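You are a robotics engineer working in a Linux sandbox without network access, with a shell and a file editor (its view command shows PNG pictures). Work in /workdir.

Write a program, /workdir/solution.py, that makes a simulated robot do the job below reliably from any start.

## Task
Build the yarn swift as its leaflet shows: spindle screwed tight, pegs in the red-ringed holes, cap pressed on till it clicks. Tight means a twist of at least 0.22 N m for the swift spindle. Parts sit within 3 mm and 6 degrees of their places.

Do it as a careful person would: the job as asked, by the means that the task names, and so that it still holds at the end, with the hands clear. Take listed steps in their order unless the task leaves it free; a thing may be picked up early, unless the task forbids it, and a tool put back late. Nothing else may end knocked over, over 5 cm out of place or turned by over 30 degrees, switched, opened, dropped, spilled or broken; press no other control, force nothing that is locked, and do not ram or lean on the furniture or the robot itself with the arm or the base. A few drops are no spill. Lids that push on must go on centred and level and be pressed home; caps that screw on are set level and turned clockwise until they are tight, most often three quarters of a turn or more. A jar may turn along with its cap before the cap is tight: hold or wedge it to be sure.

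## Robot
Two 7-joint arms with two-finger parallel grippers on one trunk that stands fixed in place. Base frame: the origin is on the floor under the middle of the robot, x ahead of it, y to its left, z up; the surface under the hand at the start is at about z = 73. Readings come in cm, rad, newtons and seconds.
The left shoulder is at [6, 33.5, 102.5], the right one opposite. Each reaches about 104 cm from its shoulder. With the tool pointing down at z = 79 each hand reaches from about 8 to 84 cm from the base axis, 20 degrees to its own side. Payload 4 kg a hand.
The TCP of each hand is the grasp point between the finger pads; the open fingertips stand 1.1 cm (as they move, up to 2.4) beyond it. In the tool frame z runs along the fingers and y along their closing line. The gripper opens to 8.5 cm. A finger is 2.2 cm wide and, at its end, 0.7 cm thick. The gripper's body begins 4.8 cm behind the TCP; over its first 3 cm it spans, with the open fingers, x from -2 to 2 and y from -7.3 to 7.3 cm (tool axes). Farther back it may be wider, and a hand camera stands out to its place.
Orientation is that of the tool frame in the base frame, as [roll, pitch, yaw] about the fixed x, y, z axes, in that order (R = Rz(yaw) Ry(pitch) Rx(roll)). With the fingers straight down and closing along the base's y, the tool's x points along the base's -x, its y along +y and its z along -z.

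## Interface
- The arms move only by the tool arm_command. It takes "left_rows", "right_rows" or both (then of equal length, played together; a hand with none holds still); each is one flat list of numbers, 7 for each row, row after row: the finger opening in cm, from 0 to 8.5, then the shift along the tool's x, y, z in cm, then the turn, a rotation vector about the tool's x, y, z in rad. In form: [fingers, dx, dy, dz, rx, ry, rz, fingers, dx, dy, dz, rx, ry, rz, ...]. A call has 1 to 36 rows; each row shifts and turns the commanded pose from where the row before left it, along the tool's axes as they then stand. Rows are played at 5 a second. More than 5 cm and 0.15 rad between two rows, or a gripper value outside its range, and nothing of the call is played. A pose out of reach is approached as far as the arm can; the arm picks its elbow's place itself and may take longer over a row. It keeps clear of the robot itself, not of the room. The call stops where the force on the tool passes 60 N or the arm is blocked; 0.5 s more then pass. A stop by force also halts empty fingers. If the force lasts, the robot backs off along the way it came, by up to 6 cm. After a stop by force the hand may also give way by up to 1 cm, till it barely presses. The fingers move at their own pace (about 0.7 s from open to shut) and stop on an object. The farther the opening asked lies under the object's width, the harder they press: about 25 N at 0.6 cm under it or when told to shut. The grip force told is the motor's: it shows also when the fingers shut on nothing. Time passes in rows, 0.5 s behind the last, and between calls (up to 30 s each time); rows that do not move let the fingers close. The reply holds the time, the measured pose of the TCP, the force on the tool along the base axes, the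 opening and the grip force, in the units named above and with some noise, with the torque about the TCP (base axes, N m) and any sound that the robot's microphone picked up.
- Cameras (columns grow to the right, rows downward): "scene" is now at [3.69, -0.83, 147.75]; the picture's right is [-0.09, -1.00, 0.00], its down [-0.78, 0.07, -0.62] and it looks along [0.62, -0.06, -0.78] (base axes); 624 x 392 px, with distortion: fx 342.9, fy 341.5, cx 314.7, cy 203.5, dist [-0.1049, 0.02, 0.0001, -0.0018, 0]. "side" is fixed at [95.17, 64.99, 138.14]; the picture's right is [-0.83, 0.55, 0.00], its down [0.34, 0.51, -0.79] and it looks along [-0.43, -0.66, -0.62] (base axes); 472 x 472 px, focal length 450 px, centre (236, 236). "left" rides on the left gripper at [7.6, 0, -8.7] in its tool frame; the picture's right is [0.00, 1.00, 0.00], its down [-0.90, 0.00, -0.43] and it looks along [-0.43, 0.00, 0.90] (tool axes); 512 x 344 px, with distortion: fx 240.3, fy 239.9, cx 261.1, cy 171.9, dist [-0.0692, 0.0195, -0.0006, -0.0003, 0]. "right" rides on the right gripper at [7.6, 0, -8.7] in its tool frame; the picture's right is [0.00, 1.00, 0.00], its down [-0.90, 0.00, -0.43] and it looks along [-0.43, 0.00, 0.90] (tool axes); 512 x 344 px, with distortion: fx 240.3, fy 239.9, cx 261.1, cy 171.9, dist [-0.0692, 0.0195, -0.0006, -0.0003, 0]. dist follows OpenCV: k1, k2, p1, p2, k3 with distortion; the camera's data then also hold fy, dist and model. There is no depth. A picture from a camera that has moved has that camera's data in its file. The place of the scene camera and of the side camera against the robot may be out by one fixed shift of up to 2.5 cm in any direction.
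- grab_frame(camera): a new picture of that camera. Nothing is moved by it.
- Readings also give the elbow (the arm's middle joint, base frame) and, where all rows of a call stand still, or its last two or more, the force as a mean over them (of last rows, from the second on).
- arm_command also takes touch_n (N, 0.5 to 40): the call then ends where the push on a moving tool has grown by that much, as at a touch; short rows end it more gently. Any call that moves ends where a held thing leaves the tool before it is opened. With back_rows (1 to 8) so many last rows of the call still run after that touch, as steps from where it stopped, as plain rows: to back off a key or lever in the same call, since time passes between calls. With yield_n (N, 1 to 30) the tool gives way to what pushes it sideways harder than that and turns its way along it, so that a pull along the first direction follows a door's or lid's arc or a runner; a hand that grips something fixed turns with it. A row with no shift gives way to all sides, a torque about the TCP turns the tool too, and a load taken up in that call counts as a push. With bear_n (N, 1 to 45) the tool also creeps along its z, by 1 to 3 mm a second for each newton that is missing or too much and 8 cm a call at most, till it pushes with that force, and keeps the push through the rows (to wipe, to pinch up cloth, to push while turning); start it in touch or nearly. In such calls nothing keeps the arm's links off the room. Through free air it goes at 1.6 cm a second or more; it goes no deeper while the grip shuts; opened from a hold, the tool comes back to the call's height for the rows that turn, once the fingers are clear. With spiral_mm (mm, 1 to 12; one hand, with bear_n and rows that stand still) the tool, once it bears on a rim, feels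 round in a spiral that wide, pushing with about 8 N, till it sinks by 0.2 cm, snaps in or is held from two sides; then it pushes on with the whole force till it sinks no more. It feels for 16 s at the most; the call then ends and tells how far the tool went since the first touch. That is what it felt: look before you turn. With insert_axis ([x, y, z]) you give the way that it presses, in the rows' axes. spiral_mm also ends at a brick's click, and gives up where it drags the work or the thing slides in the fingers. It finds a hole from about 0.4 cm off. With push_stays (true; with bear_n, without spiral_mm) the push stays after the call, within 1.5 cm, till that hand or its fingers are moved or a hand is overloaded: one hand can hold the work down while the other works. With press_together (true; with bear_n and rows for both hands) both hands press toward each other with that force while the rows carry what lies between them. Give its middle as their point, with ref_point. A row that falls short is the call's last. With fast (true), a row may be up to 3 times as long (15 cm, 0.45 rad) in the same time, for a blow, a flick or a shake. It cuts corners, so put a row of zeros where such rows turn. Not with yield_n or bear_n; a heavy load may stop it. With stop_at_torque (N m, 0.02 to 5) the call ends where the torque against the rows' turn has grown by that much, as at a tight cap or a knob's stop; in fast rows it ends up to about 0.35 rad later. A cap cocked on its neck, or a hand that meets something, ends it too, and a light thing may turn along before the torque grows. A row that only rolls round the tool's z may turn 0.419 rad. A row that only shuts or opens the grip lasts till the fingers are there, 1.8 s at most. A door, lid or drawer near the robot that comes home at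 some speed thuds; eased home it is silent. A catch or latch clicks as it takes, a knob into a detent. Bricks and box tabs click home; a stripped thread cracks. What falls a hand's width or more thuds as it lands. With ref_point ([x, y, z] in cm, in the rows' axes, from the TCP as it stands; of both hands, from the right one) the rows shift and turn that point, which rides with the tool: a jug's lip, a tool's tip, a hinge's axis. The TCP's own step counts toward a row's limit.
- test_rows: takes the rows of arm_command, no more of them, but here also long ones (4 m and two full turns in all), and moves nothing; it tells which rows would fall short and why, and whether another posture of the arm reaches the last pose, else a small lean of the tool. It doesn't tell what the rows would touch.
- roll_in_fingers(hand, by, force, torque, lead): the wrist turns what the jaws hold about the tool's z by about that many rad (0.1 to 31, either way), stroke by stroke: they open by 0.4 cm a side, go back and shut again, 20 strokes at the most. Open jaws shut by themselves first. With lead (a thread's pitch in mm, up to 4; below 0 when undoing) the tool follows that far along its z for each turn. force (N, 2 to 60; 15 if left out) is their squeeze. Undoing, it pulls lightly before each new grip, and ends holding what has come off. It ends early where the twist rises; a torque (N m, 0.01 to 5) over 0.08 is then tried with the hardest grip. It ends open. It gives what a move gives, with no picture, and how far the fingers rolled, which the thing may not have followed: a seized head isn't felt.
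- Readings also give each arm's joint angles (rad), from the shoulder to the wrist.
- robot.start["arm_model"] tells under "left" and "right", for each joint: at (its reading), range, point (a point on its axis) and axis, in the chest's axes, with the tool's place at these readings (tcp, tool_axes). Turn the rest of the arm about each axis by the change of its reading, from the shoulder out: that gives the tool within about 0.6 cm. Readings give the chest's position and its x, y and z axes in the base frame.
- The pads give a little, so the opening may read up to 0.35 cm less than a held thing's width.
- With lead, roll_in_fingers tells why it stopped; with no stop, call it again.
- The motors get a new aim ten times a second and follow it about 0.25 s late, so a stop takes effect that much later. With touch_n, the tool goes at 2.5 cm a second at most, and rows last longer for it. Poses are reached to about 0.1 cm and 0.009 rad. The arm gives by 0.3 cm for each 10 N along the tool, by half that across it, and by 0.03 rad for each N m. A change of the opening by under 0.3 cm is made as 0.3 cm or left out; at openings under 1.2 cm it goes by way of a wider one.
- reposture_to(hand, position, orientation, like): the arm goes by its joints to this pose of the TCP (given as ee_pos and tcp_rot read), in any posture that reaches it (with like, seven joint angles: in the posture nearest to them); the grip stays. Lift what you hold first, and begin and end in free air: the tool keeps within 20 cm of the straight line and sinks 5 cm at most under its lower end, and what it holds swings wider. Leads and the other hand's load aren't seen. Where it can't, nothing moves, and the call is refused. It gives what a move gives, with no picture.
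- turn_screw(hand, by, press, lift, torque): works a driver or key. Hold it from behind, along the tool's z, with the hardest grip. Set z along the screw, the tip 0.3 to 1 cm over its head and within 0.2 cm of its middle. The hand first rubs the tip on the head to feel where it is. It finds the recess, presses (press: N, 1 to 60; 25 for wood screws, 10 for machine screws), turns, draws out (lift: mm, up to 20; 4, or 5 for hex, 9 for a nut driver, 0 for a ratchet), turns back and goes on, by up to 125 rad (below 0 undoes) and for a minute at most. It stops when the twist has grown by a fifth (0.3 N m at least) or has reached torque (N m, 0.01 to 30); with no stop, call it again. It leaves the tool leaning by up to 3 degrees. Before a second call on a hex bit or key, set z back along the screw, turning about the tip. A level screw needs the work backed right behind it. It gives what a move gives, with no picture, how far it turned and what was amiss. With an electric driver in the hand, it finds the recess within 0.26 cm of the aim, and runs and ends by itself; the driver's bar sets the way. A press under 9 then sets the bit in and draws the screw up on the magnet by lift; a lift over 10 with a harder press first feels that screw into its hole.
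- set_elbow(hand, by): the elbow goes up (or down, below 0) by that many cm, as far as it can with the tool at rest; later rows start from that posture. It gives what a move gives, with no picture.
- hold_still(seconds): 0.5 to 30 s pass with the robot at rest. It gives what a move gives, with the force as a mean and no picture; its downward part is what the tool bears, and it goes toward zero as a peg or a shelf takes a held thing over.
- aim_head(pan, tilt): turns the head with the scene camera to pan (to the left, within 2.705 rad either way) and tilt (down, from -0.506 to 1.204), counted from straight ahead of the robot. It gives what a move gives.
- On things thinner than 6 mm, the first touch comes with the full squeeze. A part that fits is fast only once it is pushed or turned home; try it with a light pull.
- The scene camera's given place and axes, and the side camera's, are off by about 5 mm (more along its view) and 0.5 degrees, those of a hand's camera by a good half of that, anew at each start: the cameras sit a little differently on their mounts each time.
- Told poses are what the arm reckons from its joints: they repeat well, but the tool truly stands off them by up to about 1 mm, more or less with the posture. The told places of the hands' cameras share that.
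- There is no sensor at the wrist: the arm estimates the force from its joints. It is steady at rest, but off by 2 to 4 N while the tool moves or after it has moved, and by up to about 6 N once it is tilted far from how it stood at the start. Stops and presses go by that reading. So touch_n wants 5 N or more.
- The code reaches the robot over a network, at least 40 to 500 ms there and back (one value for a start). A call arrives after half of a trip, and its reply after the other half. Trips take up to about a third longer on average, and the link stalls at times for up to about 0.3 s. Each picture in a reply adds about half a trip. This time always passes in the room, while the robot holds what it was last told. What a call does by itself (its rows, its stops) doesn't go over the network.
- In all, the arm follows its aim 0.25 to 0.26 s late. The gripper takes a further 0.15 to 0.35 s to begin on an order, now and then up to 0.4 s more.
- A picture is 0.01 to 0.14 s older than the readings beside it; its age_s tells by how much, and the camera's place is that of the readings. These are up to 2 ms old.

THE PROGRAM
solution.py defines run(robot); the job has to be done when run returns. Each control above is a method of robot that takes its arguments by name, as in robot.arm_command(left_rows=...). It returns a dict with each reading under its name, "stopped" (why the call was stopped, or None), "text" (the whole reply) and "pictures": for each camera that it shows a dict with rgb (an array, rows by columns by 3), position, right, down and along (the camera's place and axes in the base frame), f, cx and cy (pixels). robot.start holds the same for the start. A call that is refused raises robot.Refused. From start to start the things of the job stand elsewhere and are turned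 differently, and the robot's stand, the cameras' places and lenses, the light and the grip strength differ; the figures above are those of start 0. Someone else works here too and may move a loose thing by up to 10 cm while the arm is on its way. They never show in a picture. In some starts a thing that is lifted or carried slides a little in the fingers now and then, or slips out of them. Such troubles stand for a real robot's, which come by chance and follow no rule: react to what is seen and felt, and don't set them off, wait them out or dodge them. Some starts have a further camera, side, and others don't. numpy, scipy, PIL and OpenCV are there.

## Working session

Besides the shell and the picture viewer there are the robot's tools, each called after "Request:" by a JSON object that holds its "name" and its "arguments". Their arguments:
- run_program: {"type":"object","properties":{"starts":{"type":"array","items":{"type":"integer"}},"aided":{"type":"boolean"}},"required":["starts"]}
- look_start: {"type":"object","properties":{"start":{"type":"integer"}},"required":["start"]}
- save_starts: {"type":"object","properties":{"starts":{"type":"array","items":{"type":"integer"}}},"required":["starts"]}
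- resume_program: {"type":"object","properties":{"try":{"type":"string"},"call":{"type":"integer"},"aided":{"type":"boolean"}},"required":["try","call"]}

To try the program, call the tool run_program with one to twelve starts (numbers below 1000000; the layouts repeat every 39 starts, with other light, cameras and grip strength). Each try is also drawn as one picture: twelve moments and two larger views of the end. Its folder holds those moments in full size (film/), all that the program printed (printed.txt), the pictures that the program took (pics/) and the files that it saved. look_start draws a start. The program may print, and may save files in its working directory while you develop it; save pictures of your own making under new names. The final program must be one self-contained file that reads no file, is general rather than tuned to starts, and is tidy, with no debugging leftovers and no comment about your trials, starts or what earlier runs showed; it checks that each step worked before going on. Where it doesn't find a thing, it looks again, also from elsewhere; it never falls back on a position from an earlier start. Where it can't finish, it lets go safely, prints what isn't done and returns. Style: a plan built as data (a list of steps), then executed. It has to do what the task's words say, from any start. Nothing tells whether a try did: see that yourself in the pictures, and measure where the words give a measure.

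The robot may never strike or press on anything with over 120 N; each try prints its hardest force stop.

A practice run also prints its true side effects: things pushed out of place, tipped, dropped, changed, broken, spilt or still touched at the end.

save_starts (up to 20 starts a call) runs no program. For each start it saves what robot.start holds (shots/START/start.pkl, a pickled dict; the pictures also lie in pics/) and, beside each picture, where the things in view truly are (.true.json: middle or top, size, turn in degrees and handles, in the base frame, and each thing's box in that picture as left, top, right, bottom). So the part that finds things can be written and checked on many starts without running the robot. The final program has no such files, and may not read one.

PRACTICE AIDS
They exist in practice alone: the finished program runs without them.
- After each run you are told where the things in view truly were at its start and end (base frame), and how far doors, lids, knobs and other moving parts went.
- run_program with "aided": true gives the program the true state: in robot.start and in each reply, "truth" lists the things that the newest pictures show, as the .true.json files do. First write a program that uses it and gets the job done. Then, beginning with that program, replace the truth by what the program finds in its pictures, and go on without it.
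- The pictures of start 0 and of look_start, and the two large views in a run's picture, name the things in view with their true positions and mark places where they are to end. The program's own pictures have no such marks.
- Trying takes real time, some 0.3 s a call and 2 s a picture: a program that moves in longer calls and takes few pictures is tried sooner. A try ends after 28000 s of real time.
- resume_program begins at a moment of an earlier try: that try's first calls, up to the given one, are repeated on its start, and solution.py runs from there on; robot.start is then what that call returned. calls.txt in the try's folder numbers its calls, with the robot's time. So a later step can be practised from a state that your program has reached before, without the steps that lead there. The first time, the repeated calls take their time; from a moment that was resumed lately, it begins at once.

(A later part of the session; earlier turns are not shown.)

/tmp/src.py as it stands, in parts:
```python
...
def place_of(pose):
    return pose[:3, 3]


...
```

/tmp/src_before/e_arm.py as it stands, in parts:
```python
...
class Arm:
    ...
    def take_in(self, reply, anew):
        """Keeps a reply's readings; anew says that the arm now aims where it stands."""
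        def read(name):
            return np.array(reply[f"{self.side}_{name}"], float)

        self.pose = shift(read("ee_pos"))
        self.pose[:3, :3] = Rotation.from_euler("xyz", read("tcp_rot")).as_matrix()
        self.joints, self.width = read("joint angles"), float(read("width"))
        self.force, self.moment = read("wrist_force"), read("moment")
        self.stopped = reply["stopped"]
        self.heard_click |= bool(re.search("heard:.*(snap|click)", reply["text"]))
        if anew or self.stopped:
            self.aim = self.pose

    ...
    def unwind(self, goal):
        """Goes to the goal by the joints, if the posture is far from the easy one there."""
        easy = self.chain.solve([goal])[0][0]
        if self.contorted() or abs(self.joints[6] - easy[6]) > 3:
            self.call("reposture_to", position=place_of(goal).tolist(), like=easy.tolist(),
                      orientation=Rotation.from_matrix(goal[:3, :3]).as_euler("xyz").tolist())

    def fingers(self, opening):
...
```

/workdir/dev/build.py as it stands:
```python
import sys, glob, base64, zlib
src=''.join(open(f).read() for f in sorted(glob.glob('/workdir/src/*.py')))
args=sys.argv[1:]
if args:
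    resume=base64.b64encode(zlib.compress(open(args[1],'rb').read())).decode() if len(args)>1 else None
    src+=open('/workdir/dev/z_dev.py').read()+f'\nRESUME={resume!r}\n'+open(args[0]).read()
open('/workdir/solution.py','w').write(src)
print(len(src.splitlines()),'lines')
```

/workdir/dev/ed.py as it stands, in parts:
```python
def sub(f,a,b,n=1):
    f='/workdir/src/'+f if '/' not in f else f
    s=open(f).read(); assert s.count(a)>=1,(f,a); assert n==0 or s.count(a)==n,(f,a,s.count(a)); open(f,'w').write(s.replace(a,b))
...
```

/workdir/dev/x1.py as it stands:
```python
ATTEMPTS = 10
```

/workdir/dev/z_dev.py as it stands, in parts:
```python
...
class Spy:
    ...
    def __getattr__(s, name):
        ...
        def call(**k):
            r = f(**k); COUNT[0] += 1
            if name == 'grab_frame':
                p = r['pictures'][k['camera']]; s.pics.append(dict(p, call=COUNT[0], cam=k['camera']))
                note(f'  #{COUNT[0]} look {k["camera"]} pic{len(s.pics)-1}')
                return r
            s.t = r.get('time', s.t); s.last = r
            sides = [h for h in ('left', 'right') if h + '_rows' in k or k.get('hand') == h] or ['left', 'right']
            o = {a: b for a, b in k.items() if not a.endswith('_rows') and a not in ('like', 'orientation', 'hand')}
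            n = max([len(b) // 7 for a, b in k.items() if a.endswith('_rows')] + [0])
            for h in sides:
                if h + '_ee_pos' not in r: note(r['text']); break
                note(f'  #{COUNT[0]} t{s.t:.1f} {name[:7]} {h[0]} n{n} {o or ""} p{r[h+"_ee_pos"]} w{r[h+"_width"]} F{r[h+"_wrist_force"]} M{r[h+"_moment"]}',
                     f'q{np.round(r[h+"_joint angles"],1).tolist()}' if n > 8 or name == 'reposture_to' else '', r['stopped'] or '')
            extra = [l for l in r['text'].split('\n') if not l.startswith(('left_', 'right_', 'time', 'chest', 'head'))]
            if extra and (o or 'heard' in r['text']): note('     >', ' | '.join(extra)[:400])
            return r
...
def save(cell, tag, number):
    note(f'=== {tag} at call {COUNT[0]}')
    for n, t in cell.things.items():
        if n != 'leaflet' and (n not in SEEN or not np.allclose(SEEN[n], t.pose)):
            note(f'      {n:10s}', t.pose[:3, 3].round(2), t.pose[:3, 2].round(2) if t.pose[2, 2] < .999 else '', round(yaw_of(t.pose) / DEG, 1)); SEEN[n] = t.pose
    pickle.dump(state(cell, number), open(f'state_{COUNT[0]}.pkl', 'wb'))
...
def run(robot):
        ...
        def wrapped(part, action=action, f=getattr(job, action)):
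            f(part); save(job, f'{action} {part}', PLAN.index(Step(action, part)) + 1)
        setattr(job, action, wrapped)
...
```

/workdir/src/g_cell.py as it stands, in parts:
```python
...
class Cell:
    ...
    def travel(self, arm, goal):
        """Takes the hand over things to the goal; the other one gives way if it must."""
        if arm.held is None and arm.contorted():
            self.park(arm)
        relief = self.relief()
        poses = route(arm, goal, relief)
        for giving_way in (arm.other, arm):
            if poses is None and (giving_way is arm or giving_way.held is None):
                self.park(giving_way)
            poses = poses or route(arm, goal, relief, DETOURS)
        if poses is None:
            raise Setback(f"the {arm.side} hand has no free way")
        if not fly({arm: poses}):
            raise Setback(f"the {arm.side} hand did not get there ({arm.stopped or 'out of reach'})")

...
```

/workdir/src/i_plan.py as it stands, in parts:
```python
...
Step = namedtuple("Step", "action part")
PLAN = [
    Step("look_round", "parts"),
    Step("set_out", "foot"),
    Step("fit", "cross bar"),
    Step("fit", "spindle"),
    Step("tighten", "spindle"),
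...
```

```bash
cd /workdir; cat > /tmp/e.py <<'EOF'
exec(open('/workdir/dev/ed.py').read())
sub('e_arm.py','''        self.force, self.moment = read("wrist_force"), read("moment")
''','''        self.squeezes = read("grasp_force") > 5
''')
sub('e_arm.py','''            self.call("reposture_to", position=place_of(goal).tolist(), like=easy.tolist(),
                      orientation=Rotation.from_matrix(goal[:3, :3]).as_euler("xyz").tolist())
''','''            with suppress(self.robot.Refused):
                self.call("reposture_to", position=place_of(goal).tolist(), like=easy.tolist(),
                          orientation=Rotation.from_matrix(goal[:3, :3]).as_euler("xyz").tolist())
''')
sub('g_cell.py','''the other one gives way if it must."""''','''the other one gives way if it must, and grips nothing."""''')
sub('g_cell.py','giving_way is arm or giving_way.held is None','giving_way is arm or not giving_way.squeezes')
sub('dev/z_dev.py',"f(part); save(job, f'{action} {part}', PLAN.index(Step(action, part)) + 1)","f(part)\n            if Step(action, part) in PLAN: save(job, f'{action} {part}', PLAN.index(Step(action, part)) + 1)")
sub('dev/z_dev.py','''w{r[h+"_width"]} F''','''w{r[h+"_width"]}/{r[h+"_grasp_force"]:.0f} F''')
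EOF
python3 /tmp/e.py; grep -n "\.force\|\.moment" src/*.py; grep -c "^park" runs/02[0-8]*/log.txt | head -0; for f in runs/02[0-8]*/log.txt; do sed -n '/^tighten spindle/,/^=== tighten/p' $f | grep -B3 "^park" | grep -q " n1  p" && echo $f; done; sed -n '/^tighten spindle/,/^=== tighten/p' runs/028_start89/log.txt | grep -v "^     >" | cut -c1-150 | head -20;  grep -B12 "^tighten spindle" runs/028_start89/log.txt | head -14 | cut -c1-170; grep "^  #" runs/028_start89/log.txt | sed -n '60,69p' | cut -c1-170
```

```text
runs/023_start42/log.txt
runs/023_start45/log.txt
runs/027_start52/log.txt
runs/027_start56/log.txt
runs/027_start58/log.txt
runs/027_start59/log.txt
runs/028_start89/log.txt
tighten spindle
travel right 
  #69 t189.7 arm_com r n28  p[69.13, -6.29, 81.59] w4.46 F[0.0, 1.7, 1.3] M[-0.77, 0.09, -0.06] q[0.1, 1.1, 0.1, 1.1, -1.0, 1.1, -1.1] 
  #70 look right pic24
locate foot 
     fit17 locate [ 0.064  0.033  0.16   0.     0.    -0.004] [ 0.004 -0.002 -0.     0.     0.     0.006] foot:90/128 cros:57/90 spin:74/134
  #71 t191.6 arm_com r n2  p[69.11, -6.14, 80.47] w4.46 F[0.3, 1.7, 1.2] M[-0.48, 0.07, -0.16]  
  #72 t194.4 arm_com r n10 {'touch_n': 8} p[69.09, -6.14, 76.53] w4.46 F[1.1, 2.9, 2.4] M[-0.7, -0.01, 0.28] q[0.1, 1.2, 0.1, 1.1, -1.0, 1.1, -1.1] 
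  #73 t196.0 arm_com r n1  p[69.13, -6.12, 76.59] w3.4 F[0.1, 3.1, 2.1] M[-0.81, -0.08, 0.03]  
travel left 
park right
  #74 t198.7 arm_com r n26  p[63.3, -15.0, 84.44] w2.51 F[0.6, 0.8, 0.7] M[-0.41, -0.09, 0.19] q[0.1, 1.1, 0.2, 0.8, -0.6, 1.6, -0.9] stopped in row 8
  #75 t203.8 arm_com r n21  p[43.0, -45.95, 99.87] w2.51 F[0.7, 0.8, -1.4] M[-0.07, 0.05, 0.01] q[-0.5, 0.3, -0.2, 1.7, 0.1, 1.2, 1.3] 
  #76 t208.4 arm_com l n18  p[69.03, 3.75, 84.3] w6.44 F[0.5, -0.2, 0.1] M[0.06, 0.09, 0.1] q[0.5, 1.1, 0.3, 0.6, -0.2, 1.4, 0.2] 
  #77 look left pic25
locate foot 
     fit18 locate [ 0.43   0.401  0.003 -0.     0.    -0.057] [ 0.     0.001 -0.    -0.    -0.     0.   ] foot:9/101 cros:4/94 spin:14/105
  SETBACK in tighten: the foot is not where it was
recover spindle
  #78 t210.4 arm_com l n1  p[69.04, 3.75, 84.35] w7.92 F[0.5, -0.2, 0.2] M[0.06, 0.08, 0.1]  
     > left joints allow a turn about the tool's z of: [5.236, -5.76]
let_go left
  #65 t179.6 arm_com l n1  p[68.28, 4.51, 79.02] w5.25 F[0.6, 0.7, -0.5] M[-0.2, -0.03, -0.04]  
  #66 t181.7 arm_com l n6  p[68.21, 4.45, 84.09] w5.25 F[0.5, 1.1, -1.8] M[-0.27, -0.09, -0.09]  
  #67 look left pic22
  #68 look right pic23
compare spindle    
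     fit16 compare [-0.015  0.011 -0.038 -0.    -0.001  0.   ] [-0.015  0.006 -0.064 -0.001 -0.    -0.002] [ 0.003  0.007  0.    -0.     0.     0.003] [-0.     0.     0.1
=== fit spindle at call 68
      foot       [68.99  3.76 73.84]  -179.4
      cross bar  [68.99  3.76 73.84]  -89.4
      spindle    [68.99  3.76 76.6 ]  -179.4
tighten spindle
--
  #55 t163.8 arm_com r n18  p[43.06, -46.01, 99.83] w8.51 F[1.4, 0.6, -0.5] M[-0.06, -0.03, 0.23] q[-0.4, 0.2, -0.1, 1.7, 0.0, 1.2, 1.4] 
  #56 t168.6 arm_com r n17  p[69.0, -7.35, 78.15] w8.51 F[1.0, 1.6, 2.3] M[-0.69, -0.04, 0.1] q[-0.2, 1.3, -0.5, 1.1, -0.5, 0.9, 1.9] 
  #57 look left pic18
  #58 look right pic19
  #59 t171.3 arm_com l n3  p[68.27, 4.45, 80.54] w4.12 F[1.0, -0.1, -1.4] M[-0.07, 0.14, 0.13]  
  #60 t172.5 arm_com l n2  p[68.29, 4.65, 80.66] w4.12 F[1.5, -0.3, -1.6] M[-0.14, 0.02, 0.04]  
  #61 t173.7 arm_com l n2  p[68.25, 4.53, 80.63] w4.12 F[0.4, 1.0, -1.2] M[-0.15, 0.12, 0.01]  
  #62 look left pic20
  #63 look right pic21
  #64 t178.2 arm_com l n12 {'touch_n': 6} p[68.29, 4.51, 79.23] w4.12 F[0.2, 1.2, 2.7] M[-0.02, 0.11, 0.12] q[-0.4, 1.3, -1.0, 1.8, -0.3, -0.5, 1.5] 
```

```bash
cd /workdir; for r in 023_start42 023_start45 027_start52 027_start56 027_start58 027_start59; do echo == $r; sed -n '/^tighten spindle/,/^=== tighten/p' runs/$r/log.txt | grep -B3 -A2 "^park" | cut -c1-160 | head -14; done
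```

```text
== 023_start42
     > right joints allow a turn about the tool's z of: [5.585, -1.92]
  #76 t154.9 arm_com r n1  p[59.01, -16.15, 76.27] w3.4 F[2.7, -0.1, 4.3] M[-0.39, 0.38, 0.24]  
travel left 
park left
  #77 t159.5 arm_com l n18  p[42.86, 45.93, 99.98] w6.44 F[-1.8, -0.6, 1.2] M[0.06, -0.46, -0.15] q[-0.1, 0.2, 0.3, 1.7, -0.1, 1.2, 1.5] 
  #78 t163.7 arm_com l n18  p[58.82, -5.89, 84.29] w6.44 F[-1.3, 0.2, 1.0] M[-0.03, -0.23, -0.06] q[0.7, 1.0, 0.2, 0.9, -0.2, 1.3, 0.2] 
== 023_start45
     > left joints allow a turn about the tool's z of: [5.236, -2.269]
  #130 t266.6 arm_com l n1  p[62.83, 7.2, 76.62] w3.41 F[-0.9, 0.6, 1.6] M[-0.07, -0.02, 0.11]  
travel right 
park right
  #131 t274.3 arm_com r n31  p[42.97, -45.97, 99.74] w6.45 F[-0.1, -1.5, 1.4] M[0.08, -0.09, -0.07] q[-0.2, 0.2, 0.2, 1.7, -0.1, 1.2, 1.4] 
  #132 t278.0 repostu r n0 {'position': [43.0, -46.0, 99.86772504638715]} p[43.03, -45.99, 99.85] w6.45 F[0.8, -1.3, -0.5] M[0.03, 0.05, -0.2] q[-1.0, 0.4, -0.9
== 027_start52
     > left joints allow a turn about the tool's z of: [5.236, -1.92]
  #84 t204.6 arm_com l n1  p[68.3, -3.28, 76.6] w3.4 F[0.4, 0.5, 2.7] M[0.31, 0.08, 0.03]  
travel right 
park right
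  #85 t208.7 arm_com r n15  p[42.94, -45.98, 99.9] w6.44 F[-0.9, 1.2, 0.3] M[-0.21, -0.06, 0.04] q[-0.9, 0.3, -0.8, 1.7, 0.3, 1.2, 1.1] 
  #86 t212.3 arm_com r n15  p[68.36, -13.26, 84.22] w6.44 F[0.0, 0.7, 0.8] M[-0.17, 0.13, 0.06] q[0.1, 1.1, -0.5, 0.9, 0.4, 1.3, 0.0] 
== 027_start56
     > right joints allow a turn about the tool's z of: [2.269, -5.236]
  #76 t194.7 arm_com r n1  p[64.15, -9.28, 76.59] w3.4 F[1.7, -1.4, 1.7] M[-0.01, 0.22, 0.26]  
travel left 
park left
  #77 t197.4 arm_com l n4  p[60.58, 2.42, 93.14] w6.4 F[-1.6, -2.6, -0.1] M[0.14, -0.34, -0.03]  
  #78 t200.0 arm_com l n4  p[57.84, 3.82, 102.16] w6.4 F[-0.7, -1.4, 0.5] M[0.25, -0.25, 0.09]  
== 027_start58
     > right joints allow a turn about the tool's z of: [2.269, -5.236]
  #77 t168.2 arm_com r n1  p[62.66, -11.73, 76.6] w3.4 F[1.6, 1.9, -0.7] M[-0.15, -0.19, 0.52]  
travel left 
park left
  #78 t174.9 arm_com l n27  p[42.99, 45.98, 99.94] w6.45 F[0.7, -1.6, -2.7] M[0.21, 0.11, 0.05] q[-0.5, 0.3, -0.2, 1.7, 0.1, 1.2, 1.3] 
  #79 t178.9 arm_com l n17  p[62.57, -1.89, 84.55] w6.45 F[-0.4, -0.2, -1.7] M[0.01, -0.06, 0.02] q[0.5, 1.0, -0.2, 0.8, 0.2, 1.3, 0.2] 
== 027_start59
     > left joints allow a turn about the tool's z of: [5.411, -2.269]
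  #68 t162.3 arm_com l n1  p[59.01, 9.28, 76.6] w3.38 F[-0.7, -2.9, 1.5] M[0.55, 0.1, 0.08]  
travel right 
park right
  #69 t170.8 arm_com r n31  p[43.26, -46.07, 99.76] w6.42 F[0.7, 0.2, -0.6] M[-0.25, 0.13, -0.08] q[-1.0, 0.4, -0.9, 1.7, 0.3, 1.2, 1.1] 
  #70 t175.0 arm_com r n17  p[58.93, -0.69, 84.23] w6.42 F[0.9, -0.5, -0.2] M[-0.08, 0.04, -0.08] q[0.3, 1.0, -0.6, 1.1, 0.6, 1.2, 0.2] 
```

```bash
cd /workdir; python3 dev/build.py dev/x1.py
```

```text
2449 lines
```

Request:
{"name": "run_program", "arguments": {"starts": [78,79,80,81,82,83,84,85,86,87,88,90]}}

```text
start 78: the program ran to its end; ended at 686 s after 267 calls; force stops 0; side effects: none; picture: runs/029_start78/film.png
truly, at the start (base frame, cm): swift foot middle [64.9, 0.1, 74.9], turned -71.0 degrees; short cross bar middle [74.4, 18.9, 74.9], turned 92.0 degrees; white nylon washer middle [60.1, 31.4, 74.9], turned -89.0 degrees; dark swift arm middle [50.5, 18.1, 74.7], turned -89.0 degrees; pale swift arm middle [51.6, -25.9, 74.7], turned -89.0 degrees; skein peg middle [66.7, -28.5, 78.9], turned -89.0 degrees; skein peg middle [66.9, -37.5, 78.9], turned -89.0 degrees; skein peg middle [74.7, -28.3, 78.9], turned -89.0 degrees; skein peg middle [74.9, -37.3, 78.9], turned -89.0 degrees; swift spindle middle [72.6, 36.9, 76.0], turned 174.0 degrees; red spindle cap middle [61.2, -17.0, 75.2], turned -147.0 degrees; green work board middle [75.0, -3.3, 74.4], turned -89.0 degrees
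truly, at the end (base frame, cm): swift foot middle [65.6, -0.1, 74.9], turned -89.0 degrees; short cross bar middle [65.6, -0.2, 74.9], turned -179.0 degrees; white nylon washer middle [65.6, -0.1, 79.5], turned -102.0 degrees; dark swift arm middle [65.6, -0.1, 80.5], turned -44.0 degrees; pale swift arm middle [65.6, -0.1, 80.5], turned -134.0 degrees; skein peg middle [75.6, -9.9, 84.7], turned -87.0 degrees; skein peg middle [55.6, 9.7, 84.7], turned -44.0 degrees; skein peg middle [75.4, 9.9, 84.7], turned -74.0 degrees; skein peg middle [55.9, -10.2, 84.7], turned -58.0 degrees; swift spindle middle [65.6, -0.1, 78.4], turned 76.0 degrees; red spindle cap middle [65.6, -0.1, 82.9], turned -144.0 degrees; red jumper middle [62.5, -62.4, 75.3], its own corners (two of the hem, then the upper outer ends) [[59.4, -56.2, 73.3], [71.4, -71.1, 73.3], [62.9, -69.6, 76.5], [59.7, -60.5, 73.1]], the middle of its top edge [68.8, -62.4, 73.4], 18% lying open
spindle (fit): the fingers have no room beside the spindle
sim time 686.1 calls 267 MB 247

start 79: the program ran to its end; ended at 772 s after 265 calls; force stops 0; side effects: none; picture: runs/029_start79/film.png
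truly, at the start (base frame, cm): swift foot middle [58.0, 9.1, 74.9], turned 73.0 degrees; short cross bar middle [57.2, 22.0, 74.9], turned 2.0 degrees; white nylon washer middle [50.5, 31.8, 74.9], turned -88.0 degrees; dark swift arm middle [40.8, 18.6, 74.7], turned -88.0 degrees; pale swift arm middle [42.0, -25.4, 74.7], turned -88.0 degrees; skein peg middle [57.0, -28.0, 78.9], turned -88.0 degrees; skein peg middle [57.3, -37.0, 78.9], turned -88.0 degrees; skein peg middle [65.0, -27.8, 78.9], turned -88.0 degrees; skein peg middle [65.3, -36.8, 78.9], turned -88.0 degrees; swift spindle middle [57.2, 32.8, 76.1], turned 146.0 degrees; red spindle cap middle [69.7, -12.5, 75.2], turned -104.0 degrees; green work board middle [65.4, -2.8, 74.4], turned -88.0 degrees; red jumper middle [52.5, -62.4, 75.3], its own corners (two of the hem, then the upper outer ends) [[49.4, -56.2, 73.3], [61.4, -71.1, 73.3], [52.9, -69.6, 76.5], [49.7, -60.5, 73.1]], the middle of its top edge [58.8, -62.4, 73.4], 18% lying open
truly, at the end (base frame, cm): swift foot middle [55.6, 12.3, 74.9], turned 1.0 degrees; short cross bar middle [55.6, 12.3, 74.9], turned 92.0 degrees; white nylon washer middle [55.7, 12.3, 79.5], turned -102.0 degrees; dark swift arm middle [55.7, 12.3, 80.5], turned -134.0 degrees; pale swift arm middle [55.6, 12.3, 80.5], turned -44.0 degrees; skein peg middle [65.4, 22.3, 84.7], turned -59.0 degrees; skein peg middle [45.9, 2.3, 84.7], turned -30.0 degrees; skein peg middle [45.6, 22.0, 84.7], turned -44.0 degrees; skein peg middle [65.6, 2.5, 84.7], turned -73.0 degrees; swift spindle middle [55.6, 12.3, 78.4], turned 23.0 degrees; red spindle cap middle [55.7, 12.3, 82.9], turned -77.0 degrees; red jumper middle [52.5, -62.4, 75.3], its own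 corners (two of the hem, then the upper outer ends) [[49.4, -56.2, 73.3], [61.4, -71.1, 73.3], [52.9, -69.6, 76.5], [49.7, -60.5, 73.1]], the middle of its top edge [58.8, -62.4, 73.4], 18% lying open
sim time 771.5 calls 265 MB 241

start 80: the program ran to its end; ended at 704 s after 288 calls; force stops 0; side effects: none; picture: runs/029_start80/film.png
truly, at the start (base frame, cm): swift foot middle [66.9, 4.5, 74.9], turned 76.0 degrees; short cross bar middle [67.2, 28.6, 74.9], turned 128.0 degrees; white nylon washer middle [57.4, 43.3, 74.9], turned -91.0 degrees; dark swift arm middle [47.3, 30.4, 74.7], turned -91.0 degrees; pale swift arm middle [46.8, -13.6, 74.7], turned -91.0 degrees; skein peg middle [61.8, -16.7, 78.9], turned -91.0 degrees; skein peg middle [61.7, -25.7, 78.9], turned -91.0 degrees; skein peg middle [69.8, -16.8, 78.9], turned -91.0 degrees; skein peg middle [69.7, -25.8, 78.9], turned -91.0 degrees; swift spindle middle [69.5, 50.6, 76.0], turned 15.0 degrees; red spindle cap middle [71.1, -30.5, 75.2], turned -63.0 degrees; green work board middle [71.0, 8.2, 74.4], turned -91.0 degrees; red jumper middle [57.5, -52.4, 75.3], its own corners (two of the hem, then the upper outer ends) [[54.4, -46.2, 73.3], [66.4, -61.1, 73.3], [57.9, -59.6, 76.5], [54.7, -50.5, 73.1]], the middle of its top edge [63.8, -52.4, 73.4], 18% lying open; yarn swift leaflet middle [90.1, 8.0, 87.2], turned -91.0 degrees
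truly, at the end (base frame, cm): swift foot middle [61.3, 4.2, 74.9], turned 89.0 degrees; short cross bar middle [61.3, 4.2, 74.9], turned 179.0 degrees; white nylon washer middle [61.3, 4.2, 79.5], turned -119.0 degrees; dark swift arm middle [61.3, 4.2, 80.5], turned -46.0 degrees; pale swift arm middle [61.3, 4.2, 80.5], turned -137.0 degrees; skein peg middle [51.6, 14.3, 84.7], turned -76.0 degrees; skein peg middle [71.0, -5.8, 84.7], turned -85.0 degrees; skein peg middle [51.1, -5.4, 84.7], turned -74.0 degrees; skein peg middle [71.5, 13.8, 84.7], turned -74.0 degrees; swift spindle middle [61.3, 4.2, 78.4], turned 144.0 degrees; red spindle cap middle [61.3, 4.2, 82.8], turned -38.0 degrees; red jumper middle [57.5, -52.4, 75.3], its own corners (two of the hem, then the upper outer ends) [[54.4, -46.2, 73.3], [66.4, -61.1, 73.3], [57.9, -59.6, 76.5], [54.7, -50.5, 73.1]], the middle of its top edge [63.8, -52.4, 73.4], 18% lying open
sim time 703.5 calls 288 MB 249

start 81: the program ran to its end; ended at 689 s after 273 calls; force stops 0; side effects: none; picture: runs/029_start81/film.png
truly, at the start (base frame, cm): swift foot middle [64.4, 8.0, 74.9], turned -94.0 degrees; short cross bar middle [77.9, 19.8, 74.9], turned 76.0 degrees; white nylon washer middle [60.5, 31.7, 74.9], turned -90.0 degrees; dark swift arm middle [50.5, 18.7, 74.7], turned -90.0 degrees; pale swift arm middle [54.5, -31.3, 74.7], turned -76.0 degrees; skein peg middle [65.3, -28.3, 78.9], turned -90.0 degrees; skein peg middle [65.3, -37.3, 78.9], turned -90.0 degrees; skein peg middle [73.3, -28.4, 78.9], turned -90.0 degrees; skein peg middle [73.3, -37.4, 78.9], turned -90.0 degrees; swift spindle middle [62.2, 38.4, 76.0], turned -27.0 degrees; red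 spindle cap middle [68.0, -45.0, 75.2], turned 20.0 degrees; green work board middle [74.4, -3.4, 74.4], turned -90.0 degrees
truly, at the end (base frame, cm): swift foot middle [58.8, -5.8, 74.9], turned -89.0 degrees; short cross bar middle [58.8, -5.8, 74.9], turned 1.0 degrees; white nylon washer middle [58.8, -5.8, 79.5], turned -120.0 degrees; dark swift arm middle [58.8, -5.8, 80.5], turned -44.0 degrees; pale swift arm middle [58.8, -5.8, 80.5], turned -134.0 degrees; skein peg middle [48.8, 4.0, 84.7], turned -59.0 degrees; skein peg middle [68.9, -15.5, 84.7], turned -72.0 degrees; skein peg middle [49.2, -15.9, 84.7], turned -54.0 degrees; skein peg middle [68.5, 4.4, 84.7], turned -70.0 degrees; swift spindle middle [58.8, -5.8, 78.4], turned 120.0 degrees; red spindle cap middle [58.8, -5.8, 82.9], turned 67.0 degrees; red jumper middle [62.5, -62.4, 75.3], its own corners (two of the hem, then the upper outer ends) [[59.4, -56.2, 73.3], [71.4, -71.1, 73.3], [62.9, -69.6, 76.5], [59.7, -60.5, 73.1]], the middle of its top edge [68.8, -62.4, 73.4], 18% lying open
sim time 689.3 calls 273 MB 241

start 82: the program ran to its end; ended at 879 s after 320 calls; force stops 0; side effects: none; picture: runs/029_start82/film.png
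truly, at the start (base frame, cm): swift foot middle [41.2, 6.7, 74.9], turned -120.0 degrees; short cross bar middle [42.7, 25.6, 74.9], turned 26.0 degrees; white nylon washer middle [39.4, 35.8, 74.9], turned -93.0 degrees; dark swift arm middle [28.9, 23.2, 74.7], turned -93.0 degrees; pale swift arm middle [26.9, -20.7, 74.7], turned -93.0 degrees; skein peg middle [41.7, -24.4, 78.9], turned -93.0 degrees; skein peg middle [41.3, -33.4, 78.9], turned -93.0 degrees; skein peg middle [49.7, -24.8, 78.9], turned -93.0 degrees; skein peg middle [49.3, -33.7, 78.9], turned -93.0 degrees; swift spindle middle [57.0, 32.3, 76.0], turned -51.0 degrees; red spindle cap middle [55.3, -39.8, 75.2], turned -100.0 degrees; yarn swift leaflet middle [70.9, -0.7, 87.2], turned -93.0 degrees; green work board middle [51.8, 0.2, 74.4], turned -93.0 degrees; red jumper middle [37.5, -57.4, 75.3], its own corners (two of the hem, then the upper outer ends) [[34.4, -51.2, 73.3], [46.4, -66.1, 73.3], [37.9, -64.6, 76.5], [34.7, -55.5, 73.1]], the middle of its top edge [43.8, -57.4, 73.4], 18% lying open
truly, at the end (base frame, cm): swift foot middle [42.4, -2.0, 74.9], turned -92.0 degrees; short cross bar middle [42.4, -2.0, 74.9], turned -2.0 degrees; white nylon washer middle [42.4, -2.0, 79.5], turned -76.0 degrees; dark swift arm middle [42.4, -2.0, 80.5], turned -47.0 degrees; pale swift arm middle [42.4, -2.0, 80.5], turned -137.0 degrees; skein peg middle [32.8, 8.3, 84.7], turned -77.0 degrees; skein peg middle [51.9, -12.2, 84.7], turned -58.0 degrees; skein peg middle [32.0, -11.4, 84.7], turned -107.0 degrees; skein peg middle [52.7, 7.5, 84.7], turned -56.0 degrees; swift spindle middle [42.4, -2.0, 78.4], turned 76.0 degrees; red spindle cap middle [42.4, -2.0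, 82.8], turned -91.0 degrees; red jumper middle [37.5, -57.4, 75.3], its own corners (two of the hem, then the upper outer ends) [[34.4, -51.2, 73.3], [46.4, -66.1, 73.3], [37.9, -64.6, 76.5], [34.7, -55.5, 73.1]], the middle of its top edge [43.8, -57.4, 73.4], 18% lying open
spindle (fit): the spindle did not come up (stopped in row 5 (right hand): the held thing left the tool; the commanded pose is now the measured one)
washer (fit): the right hand has no free way
cap (fit): the right hand did not get there (stopped in row 7 (right hand): the held thing left the tool; the commanded pose is now the measured one)
sim time 878.8 calls 320 MB 249

start 83: the program ran to its end; ended at 689 s after 273 calls; force stops 0; side effects: none; picture: runs/029_start83/film.png
truly, at the start (base frame, cm): swift foot middle [66.5, 7.7, 74.9], turned -14.0 degrees; short cross bar middle [55.0, 24.4, 74.9], turned -82.0 degrees; white nylon washer middle [58.3, 37.8, 74.9], turned -90.0 degrees; dark swift arm middle [48.3, 24.8, 74.7], turned -90.0 degrees; pale swift arm middle [50.0, -20.9, 74.7], turned -95.0 degrees; skein peg middle [63.2, -22.2, 78.9], turned -90.0 degrees; skein peg middle [63.2, -31.2, 78.9], turned -90.0 degrees; skein peg middle [71.2, -22.2, 78.9], turned -90.0 degrees; skein peg middle [71.2, -31.2, 78.9], turned -90.0 degrees; swift spindle middle [70.3, 34.3, 76.1], turned -59.0 degrees; red spindle cap middle [76.3, -28.5, 75.2], turned 53.0 degrees; green work board middle [72.3, 2.8, 74.4], turned -90.0 degrees; red jumper middle [62.5, -57.4, 75.3], its own corners (two of the hem, then the upper outer ends) [[59.4, -51.2, 73.3], [71.4, -66.1, 73.3], [62.9, -64.6, 76.5], [59.7, -55.5, 73.1]], the middle of its top edge [68.8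, -57.4, 73.4], 18% lying open
truly, at the end (base frame, cm): swift foot middle [62.9, 4.9, 74.9], turned -91.0 degrees; short cross bar middle [62.9, 4.9, 74.9], turned 179.0 degrees; white nylon washer middle [62.9, 4.8, 79.5], turned -104.0 degrees; dark swift arm middle [62.9, 4.9, 80.5], turned -46.0 degrees; pale swift arm middle [62.8, 4.9, 80.5], turned -135.0 degrees; skein peg middle [53.1, 14.8, 84.7], turned -62.0 degrees; skein peg middle [72.7, -5.1, 84.7], turned -83.0 degrees; skein peg middle [52.9, -5.0, 84.7], turned -65.0 degrees; skein peg middle [72.8, 14.7, 84.7], turned -70.0 degrees; swift spindle middle [62.9, 4.9, 78.4], turned -168.0 degrees; red spindle cap middle [62.9, 4.9, 82.9], turned 82.0 degrees; red jumper middle [62.5, -57.4, 75.3], its own corners (two of the hem, then the upper outer ends) [[59.4, -51.2, 73.3], [71.4, -66.1, 73.3], [62.9, -64.6, 76.5], [59.7, -55.5, 73.1]], the middle of its top edge [68.8, -57.4, 73.4], 18% lying open
sim time 688.5 calls 273 MB 243

start 84: the program ran to its end; ended at 726 s after 288 calls; force stops 0; side effects: none; picture: runs/029_start84/film.png
truly, at the start (base frame, cm): swift foot middle [59.6, -9.9, 74.9], turned 116.0 degrees; short cross bar middle [65.0, 17.5, 74.9], turned 0.0 degrees; white nylon washer middle [58.4, 27.4, 74.9], turned -90.0 degrees; dark swift arm middle [48.5, 14.4, 74.7], turned -90.0 degrees; pale swift arm middle [48.6, -29.6, 74.7], turned -90.0 degrees; skein peg middle [63.6, -32.6, 78.9], turned -90.0 degrees; skein peg middle [63.6, -41.6, 78.9], turned -90.0 degrees; skein peg middle [71.6, -32.5, 78.9], turned -90.0 degrees; skein peg middle [71.6, -41.5, 78.9], turned -90.0 degrees; swift spindle middle [60.3, 33.9, 76.0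], turned 3.0 degrees; red spindle cap middle [60.8, -23.0, 75.2], turned 68.0 degrees; red jumper middle [62.5, -67.4, 75.3], its own corners (two of the hem, then the upper outer ends) [[59.4, -61.2, 73.3], [71.4, -76.1, 73.3], [62.9, -74.6, 76.5], [59.7, -65.5, 73.1]], the middle of its top edge [68.8, -67.4, 73.4], 18% lying open; green work board middle [72.5, -7.5, 74.4], turned -90.0 degrees
truly, at the end (base frame, cm): swift foot middle [63.2, -2.4, 74.9], turned 90.0 degrees; short cross bar middle [63.2, -2.3, 74.9], turned 1.0 degrees; white nylon washer middle [63.3, -2.4, 79.5], turned -99.0 degrees; dark swift arm middle [63.3, -2.4, 80.5], turned -45.0 degrees; pale swift arm middle [63.3, -2.4, 80.5], turned -135.0 degrees; skein peg middle [73.2, -12.2, 84.7], turned -92.0 degrees; skein peg middle [53.3, 7.4, 84.7], turned -56.0 degrees; skein peg middle [73.1, 7.5, 84.7], turned -74.0 degrees; skein peg middle [53.4, -12.3, 84.7], turned -51.0 degrees; swift spindle middle [63.2, -2.4, 78.4], turned 157.0 degrees; red spindle cap middle [63.2, -2.4, 82.8], turned 66.0 degrees; red jumper middle [62.5, -67.4, 75.3], its own corners (two of the hem, then the upper outer ends) [[59.4, -61.2, 73.3], [71.4, -76.1, 73.3], [62.9, -74.6, 76.5], [59.7, -65.5, 73.1]], the middle of its top edge [68.8, -67.4, 73.4], 18% lying open
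sim time 725.6 calls 288 MB 243

start 85: the program ran to its end; ended at 839 s after 275 calls; force stops 0; side effects: none; picture: runs/029_start85/film.png
truly, at the start (base frame, cm): swift foot middle [53.3, -2.3, 74.9], turned 32.0 degrees; short cross bar middle [57.5, 29.9, 74.9], turned 167.0 degrees; white nylon washer middle [48.6, 37.4, 74.9], turned -90.0 degrees; dark swift arm middle [38.7, 24.3, 74.7], turned -90.0 degrees; pale swift arm middle [38.1, -22.8, 74.7], turned -84.0 degrees; skein peg middle [54.0, -22.6, 78.9], turned -90.0 degrees; skein peg middle [54.0, -31.6, 78.9], turned -90.0 degrees; skein peg middle [62.0, -22.5, 78.9], turned -90.0 degrees; skein peg middle [62.0, -31.5, 78.9], turned -90.0 degrees; swift spindle middle [62.3, 40.3, 76.0], turned 126.0 degrees; red spindle cap middle [63.8, -38.8, 75.2], turned 70.0 degrees; red jumper middle [47.5, -57.4, 75.3], its own corners (two of the hem, then the upper outer ends) [[44.4, -51.2, 73.3], [56.4, -66.1, 73.3], [47.9, -64.6, 76.5], [44.7, -55.5, 73.1]], the middle of its top edge [53.8, -57.4, 73.4], 18% lying open; green work board middle [62.8, 2.5, 74.4], turned -90.0 degrees
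truly, at the end (base frame, cm): swift foot middle [51.9, -1.4, 74.9], turned 91.0 degrees; short cross bar middle [51.9, -1.4, 74.9], turned -179.0 degrees; white nylon washer middle [51.9, -1.4, 79.5], turned -118.0 degrees; dark swift arm middle [51.9, -1.4, 80.5], turned -44.0 degrees; pale swift arm middle [51.9, -1.4, 80.5], turned -134.0 degrees; skein peg middle [41.8, 8.3, 84.7], turned -59.0 degrees; skein peg middle [62.1, -11.1, 84.7], turned -77.0 degrees; skein peg middle [42.3, -11.5, 84.7], turned -76.0 degrees; skein peg middle [61.5, 8.8, 84.7], turned -77.0 degrees; swift spindle middle [51.9, -1.4, 78.4], turned 160.0 degrees; red spindle cap middle [51.9, -1.4, 82.8], turned 85.0 degrees; red jumper middle [47.5, -57.4, 75.3], its own corners (two of the hem, then the upper outer ends) [[44.4, -51.2, 73.3], [56.4, -66.1, 73.3], [47.9, -64.6, 76.5], [44.7, -55.5, 73.1]], the middle of its top edge [53.8, -57.4, 73.4], 18% lying open
sim time 838.7 calls 275 MB 241

start 86: the program ran to its end; ended at 789 s after 321 calls; force stops 0; side effects: none; picture: runs/029_start86/film.png
truly, at the start (base frame, cm): swift foot middle [50.9, -2.1, 74.9], turned -78.0 degrees; short cross bar middle [61.6, 24.8, 74.9], turned -75.0 degrees; white nylon washer middle [50.7, 38.2, 74.9], turned -90.0 degrees; dark swift arm middle [40.8, 25.2, 74.7], turned -90.0 degrees; pale swift arm middle [41.0, -18.8, 74.7], turned -90.0 degrees; skein peg middle [56.0, -21.7, 78.9], turned -90.0 degrees; skein peg middle [56.1, -30.7, 78.9], turned -90.0 degrees; skein peg middle [64.0, -21.7, 78.9], turned -90.0 degrees; skein peg middle [64.1, -30.7, 78.9], turned -90.0 degrees; swift spindle middle [70.0, 31.5, 76.0], turned -10.0 degrees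; red spindle cap middle [58.1, -16.0, 75.2], turned -80.0 degrees; green work board middle [64.9, 3.3, 74.4], turned -90.0 degrees; red jumper middle [52.5, -57.4, 75.3], its own corners (two of the hem, then the upper outer ends) [[49.4, -51.2, 73.3], [61.4, -66.1, 73.3], [52.9, -64.6, 76.5], [49.7, -55.5, 73.1]], the middle of its top edge [58.8, -57.4, 73.4], 18% lying open
truly, at the end (base frame, cm): swift foot middle [55.6, 1.0, 74.9], turned -90.0 degrees; short cross bar middle [55.6, 1.1, 74.9], turned 180.0 degrees; white nylon washer middle [55.6, 1.0, 79.5], turned -120.0 degrees; dark swift arm middle [55.6, 1.1, 80.5], turned -45.0 degrees; pale swift arm middle [55.6, 1.0, 80.5], turned -135.0 degrees; skein peg middle [65.6, -8.7, 84.7], turned -87.0 degrees; skein peg middle [45.6, 10.9, 84.7], turned -56.0 degrees; skein peg middle [65.4, 11.0, 84.7], turned -75.0 degrees; skein peg middle [45.8, -8.9, 84.7], turned -58.0 degrees; swift spindle middle [55.6, 1.0, 78.4], turned 124.0 degrees; red spindle cap middle [55.6, 1.0, 82.8], turned -74.0 degrees; red jumper middle [52.5, -57.4, 75.3], its own corners (two of the hem, then the upper outer ends) [[49.4, -51.2, 73.3], [61.4, -66.1, 73.3], [52.9, -64.6, 76.5], [49.7, -55.5, 73.1]], the middle of its top edge [58.8, -57.4, 73.4], 18% lying open
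sim time 789.3 calls 321 MB 248

start 87: the program ran to its end; ended at 816 s after 285 calls; force stops 0; side effects: none; picture: runs/029_start87/film.png
truly, at the start (base frame, cm): swift foot middle [64.0, -14.9, 74.9], turned 5.0 degrees; short cross bar middle [71.2, 11.5, 74.9], turned 32.0 degrees; white nylon washer middle [60.3, 23.1, 74.9], turned -91.0 degrees; dark swift arm middle [50.0, 10.3, 74.7], turned -91.0 degrees; pale swift arm middle [48.9, -33.7, 74.7], turned -91.0 degrees; skein peg middle [63.8, -37.1, 78.9], turned -91.0 degrees; skein peg middle [63.6, -46.0, 78.9], turned -91.0 degrees; skein peg middle [71.8, -37.3, 78.9], turned -91.0 degrees; skein peg middle [71.6, -46.3, 78.9], turned -91.0 degrees; swift spindle middle [73.4, 28.7, 76.0], turned 22.0 degrees; red spindle cap middle [72.3, -33.1, 75.2], turned 113.0 degrees
truly, at the end (base frame, cm): swift foot middle [63.8, -10.0, 74.9], turned -91.0 degrees; short cross bar middle [63.8, -10.0, 74.9], turned -1.0 degrees; white nylon washer middle [63.8, -10.0, 79.5], turned -106.0 degrees; dark swift arm middle [63.8, -10.1, 80.5], turned -46.0 degrees; pale swift arm middle [63.8, -10.0, 80.5], turned -136.0 degrees; skein peg middle [54.1, 0.0, 84.7], turned -64.0 degrees; skein peg middle [73.5, -20.1, 84.7], turned -76.0 degrees; skein peg middle [53.8, -19.8, 84.7], turned -58.0 degrees; skein peg middle [73.8, -0.3, 84.7], turned -58.0 degrees; swift spindle middle [63.8, -10.0, 78.4], turned -175.0 degrees; red spindle cap middle [63.8, -10.0, 82.8], turned 122.0 degrees; red jumper middle [62.5, -72.4, 75.3], its own corners (two of the hem, then the upper outer ends) [[59.4, -66.2, 73.3], [71.4, -81.1, 73.3], [62.9, -79.6, 76.5], [59.7, -70.5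, 73.1]], the middle of its top edge [68.8, -72.4, 73.4], 18% lying open
foot (set out): the foot did not come up (stopped in row 5 (right hand): the held thing left the tool; the commanded pose is now the measured one)
sim time 815.4 calls 285 MB 246

start 88: the program ran to its end; ended at 757 s after 281 calls; force stops 0; side effects: none; picture: runs/029_start88/film.png
truly, at the start (base frame, cm): swift foot middle [65.4, -6.9, 74.9], turned -165.0 degrees; short cross bar middle [60.6, 13.1, 74.9], turned -18.0 degrees; white nylon washer middle [55.3, 27.4, 74.9], turned -91.0 degrees; dark swift arm middle [45.1, 14.5, 74.7], turned -91.0 degrees; pale swift arm middle [42.6, -35.3, 74.7], turned -90.0 degrees; skein peg middle [59.4, -32.7, 78.9], turned -91.0 degrees; skein peg middle [59.2, -41.7, 78.9], turned -91.0 degrees; skein peg middle [67.4, -32.8, 78.9], turned -91.0 degrees; skein peg middle [67.2, -41.8, 78.9], turned -91.0 degrees; swift spindle middle [67.5, 30.0, 76.1], turned 55.0 degrees; red spindle cap middle [55.0, -16.6, 75.2], turned -2.0 degrees; red jumper middle [57.5, -67.4, 75.3], its own corners (two of the hem, then the upper outer ends) [[54.4, -61.2, 73.3], [66.4, -76.1, 73.3], [57.9, -74.6, 76.5], [54.7, -65.5, 73.1]], the middle of its top edge [63.8, -67.4, 73.4], 18% lying open; green work board middle [68.7, -7.8, 74.4], turned -91.0 degrees
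truly, at the end (base frame, cm): swift foot middle [59.6, 1.7, 74.9], turned 177.0 degrees; short cross bar middle [59.6, 1.7, 74.9], turned -91.0 degrees; white nylon washer middle [59.6, 1.7, 79.5], turned -98.0 degrees; dark swift arm middle [59.6, 1.7, 80.5], turned -137.0 degrees; pale swift arm middle [59.6, 1.7, 80.5], turned -47.0 degrees; skein peg middle [49.5, -7.9, 84.7], turned -62.0 degrees; skein peg middle [69.8, 11.3, 84.7], turned -60.0 degrees; skein peg middle [69.1, -8.6, 84.7], turned -78.0 degrees; skein peg middle [50.1, 12.0, 84.7], turned -50.0 degrees; swift spindle middle [59.6, 1.7, 78.4], turned -124.0 degrees; red spindle cap middle [59.6, 1.7, 82.8], turned -10.0 degrees; red jumper middle [57.5, -67.4, 75.3], its own corners (two of the hem, then the upper outer ends) [[54.4, -61.2, 73.3], [66.4, -76.1, 73.3], [57.9, -74.6, 76.5], [54.7, -65.5, 73.1]], the middle of its top edge [63.8, -67.4, 73.4], 18% lying open
foot (set out): the foot is not where it was
sim time 757.4 calls 281 MB 245

start 90: the program ran to its end; ended at 718 s after 274 calls; force stops 0; side effects: none; picture: runs/029_start90/film.png
truly, at the start (base frame, cm): swift foot middle [55.7, 7.6, 74.9], turned -87.0 degrees; short cross bar middle [71.7, 25.1, 74.9], turned 112.0 degrees; white nylon washer middle [55.4, 31.8, 74.9], turned -90.0 degrees; dark swift arm middle [45.4, 18.8, 74.7], turned -90.0 degrees; pale swift arm middle [48.6, -23.4, 74.7], turned 82.0 degrees; skein peg middle [60.5, -28.2, 78.9], turned -90.0 degrees; skein peg middle [60.6, -37.2, 78.9], turned -90.0 degrees; skein peg middle [68.5, -28.1, 78.9], turned -90.0 degrees; skein peg middle [68.6, -37.1, 78.9], turned -90.0 degrees; swift spindle middle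 [52.7, 37.9, 76.0], turned -44.0 degrees; red spindle cap middle [75.3, -20.2, 75.2], turned 51.0 degrees; green work board middle [69.5, -3.1, 74.4], turned -90.0 degrees; red jumper middle [57.5, -62.5, 75.3], its own corners (two of the hem, then the upper outer ends) [[54.4, -56.2, 73.3], [66.4, -71.1, 73.3], [57.9, -69.6, 76.5], [54.7, -60.5, 73.1]], the middle of its top edge [63.8, -62.4, 73.4], 18% lying open; yarn swift leaflet middle [88.6, -3.1, 87.2], turned -90.0 degrees
truly, at the end (base frame, cm): swift foot middle [60.2, 2.0, 74.9], turned -89.0 degrees; short cross bar middle [60.2, 2.0, 74.9], turned 1.0 degrees; white nylon washer middle [60.1, 2.0, 79.5], turned -101.0 degrees; dark swift arm middle [60.2, 2.0, 80.5], turned -45.0 degrees; pale swift arm middle [60.2, 2.0, 80.5], turned 45.0 degrees; skein peg middle [70.1, -7.8, 84.7], turned -75.0 degrees; skein peg middle [50.2, 11.8, 84.7], turned -38.0 degrees; skein peg middle [70.0, 11.9, 84.7], turned -69.0 degrees; skein peg middle [50.4, -8.0, 84.7], turned -59.0 degrees; swift spindle middle [60.2, 2.0, 78.4], turned 161.0 degrees; red spindle cap middle [60.2, 2.0, 82.8], turned 80.0 degrees; red jumper middle [57.5, -62.5, 75.3], its own corners (two of the hem, then the upper outer ends) [[54.4, -56.2, 73.3], [66.4, -71.1, 73.3], [57.9, -69.6, 76.5], [54.7, -60.5, 73.1]], the middle of its top edge [63.8, -62.4, 73.4], 18% lying open
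sim time 717.5 calls 274 MB 248
```

```bash
cd /workdir; ls; ls runs | tail -30; wc -l src/*.py
```

```text
dev
log.txt
pics
runs
shots
solution.py
src
start0
027_start54
027_start55
027_start56
027_start57
027_start58
027_start59
027_start60
027_start61
028_start57
028_start61
028_start62
028_start63
028_start64
028_start65
028_start68
028_start69
028_start77
028_start89
029_start78
029_start79
029_start80
029_start81
029_start82
029_start83
029_start84
029_start85
029_start86
029_start87
029_start88
029_start90
   241 src/a_geometry.py
   119 src/b_kit.py
   201 src/c_vision.py
   329 src/d_finding.py
   216 src/e_arm.py
   302 src/f_planning.py
   467 src/g_cell.py
   391 src/h_job.py
    58 src/i_plan.py
  2324 total
```

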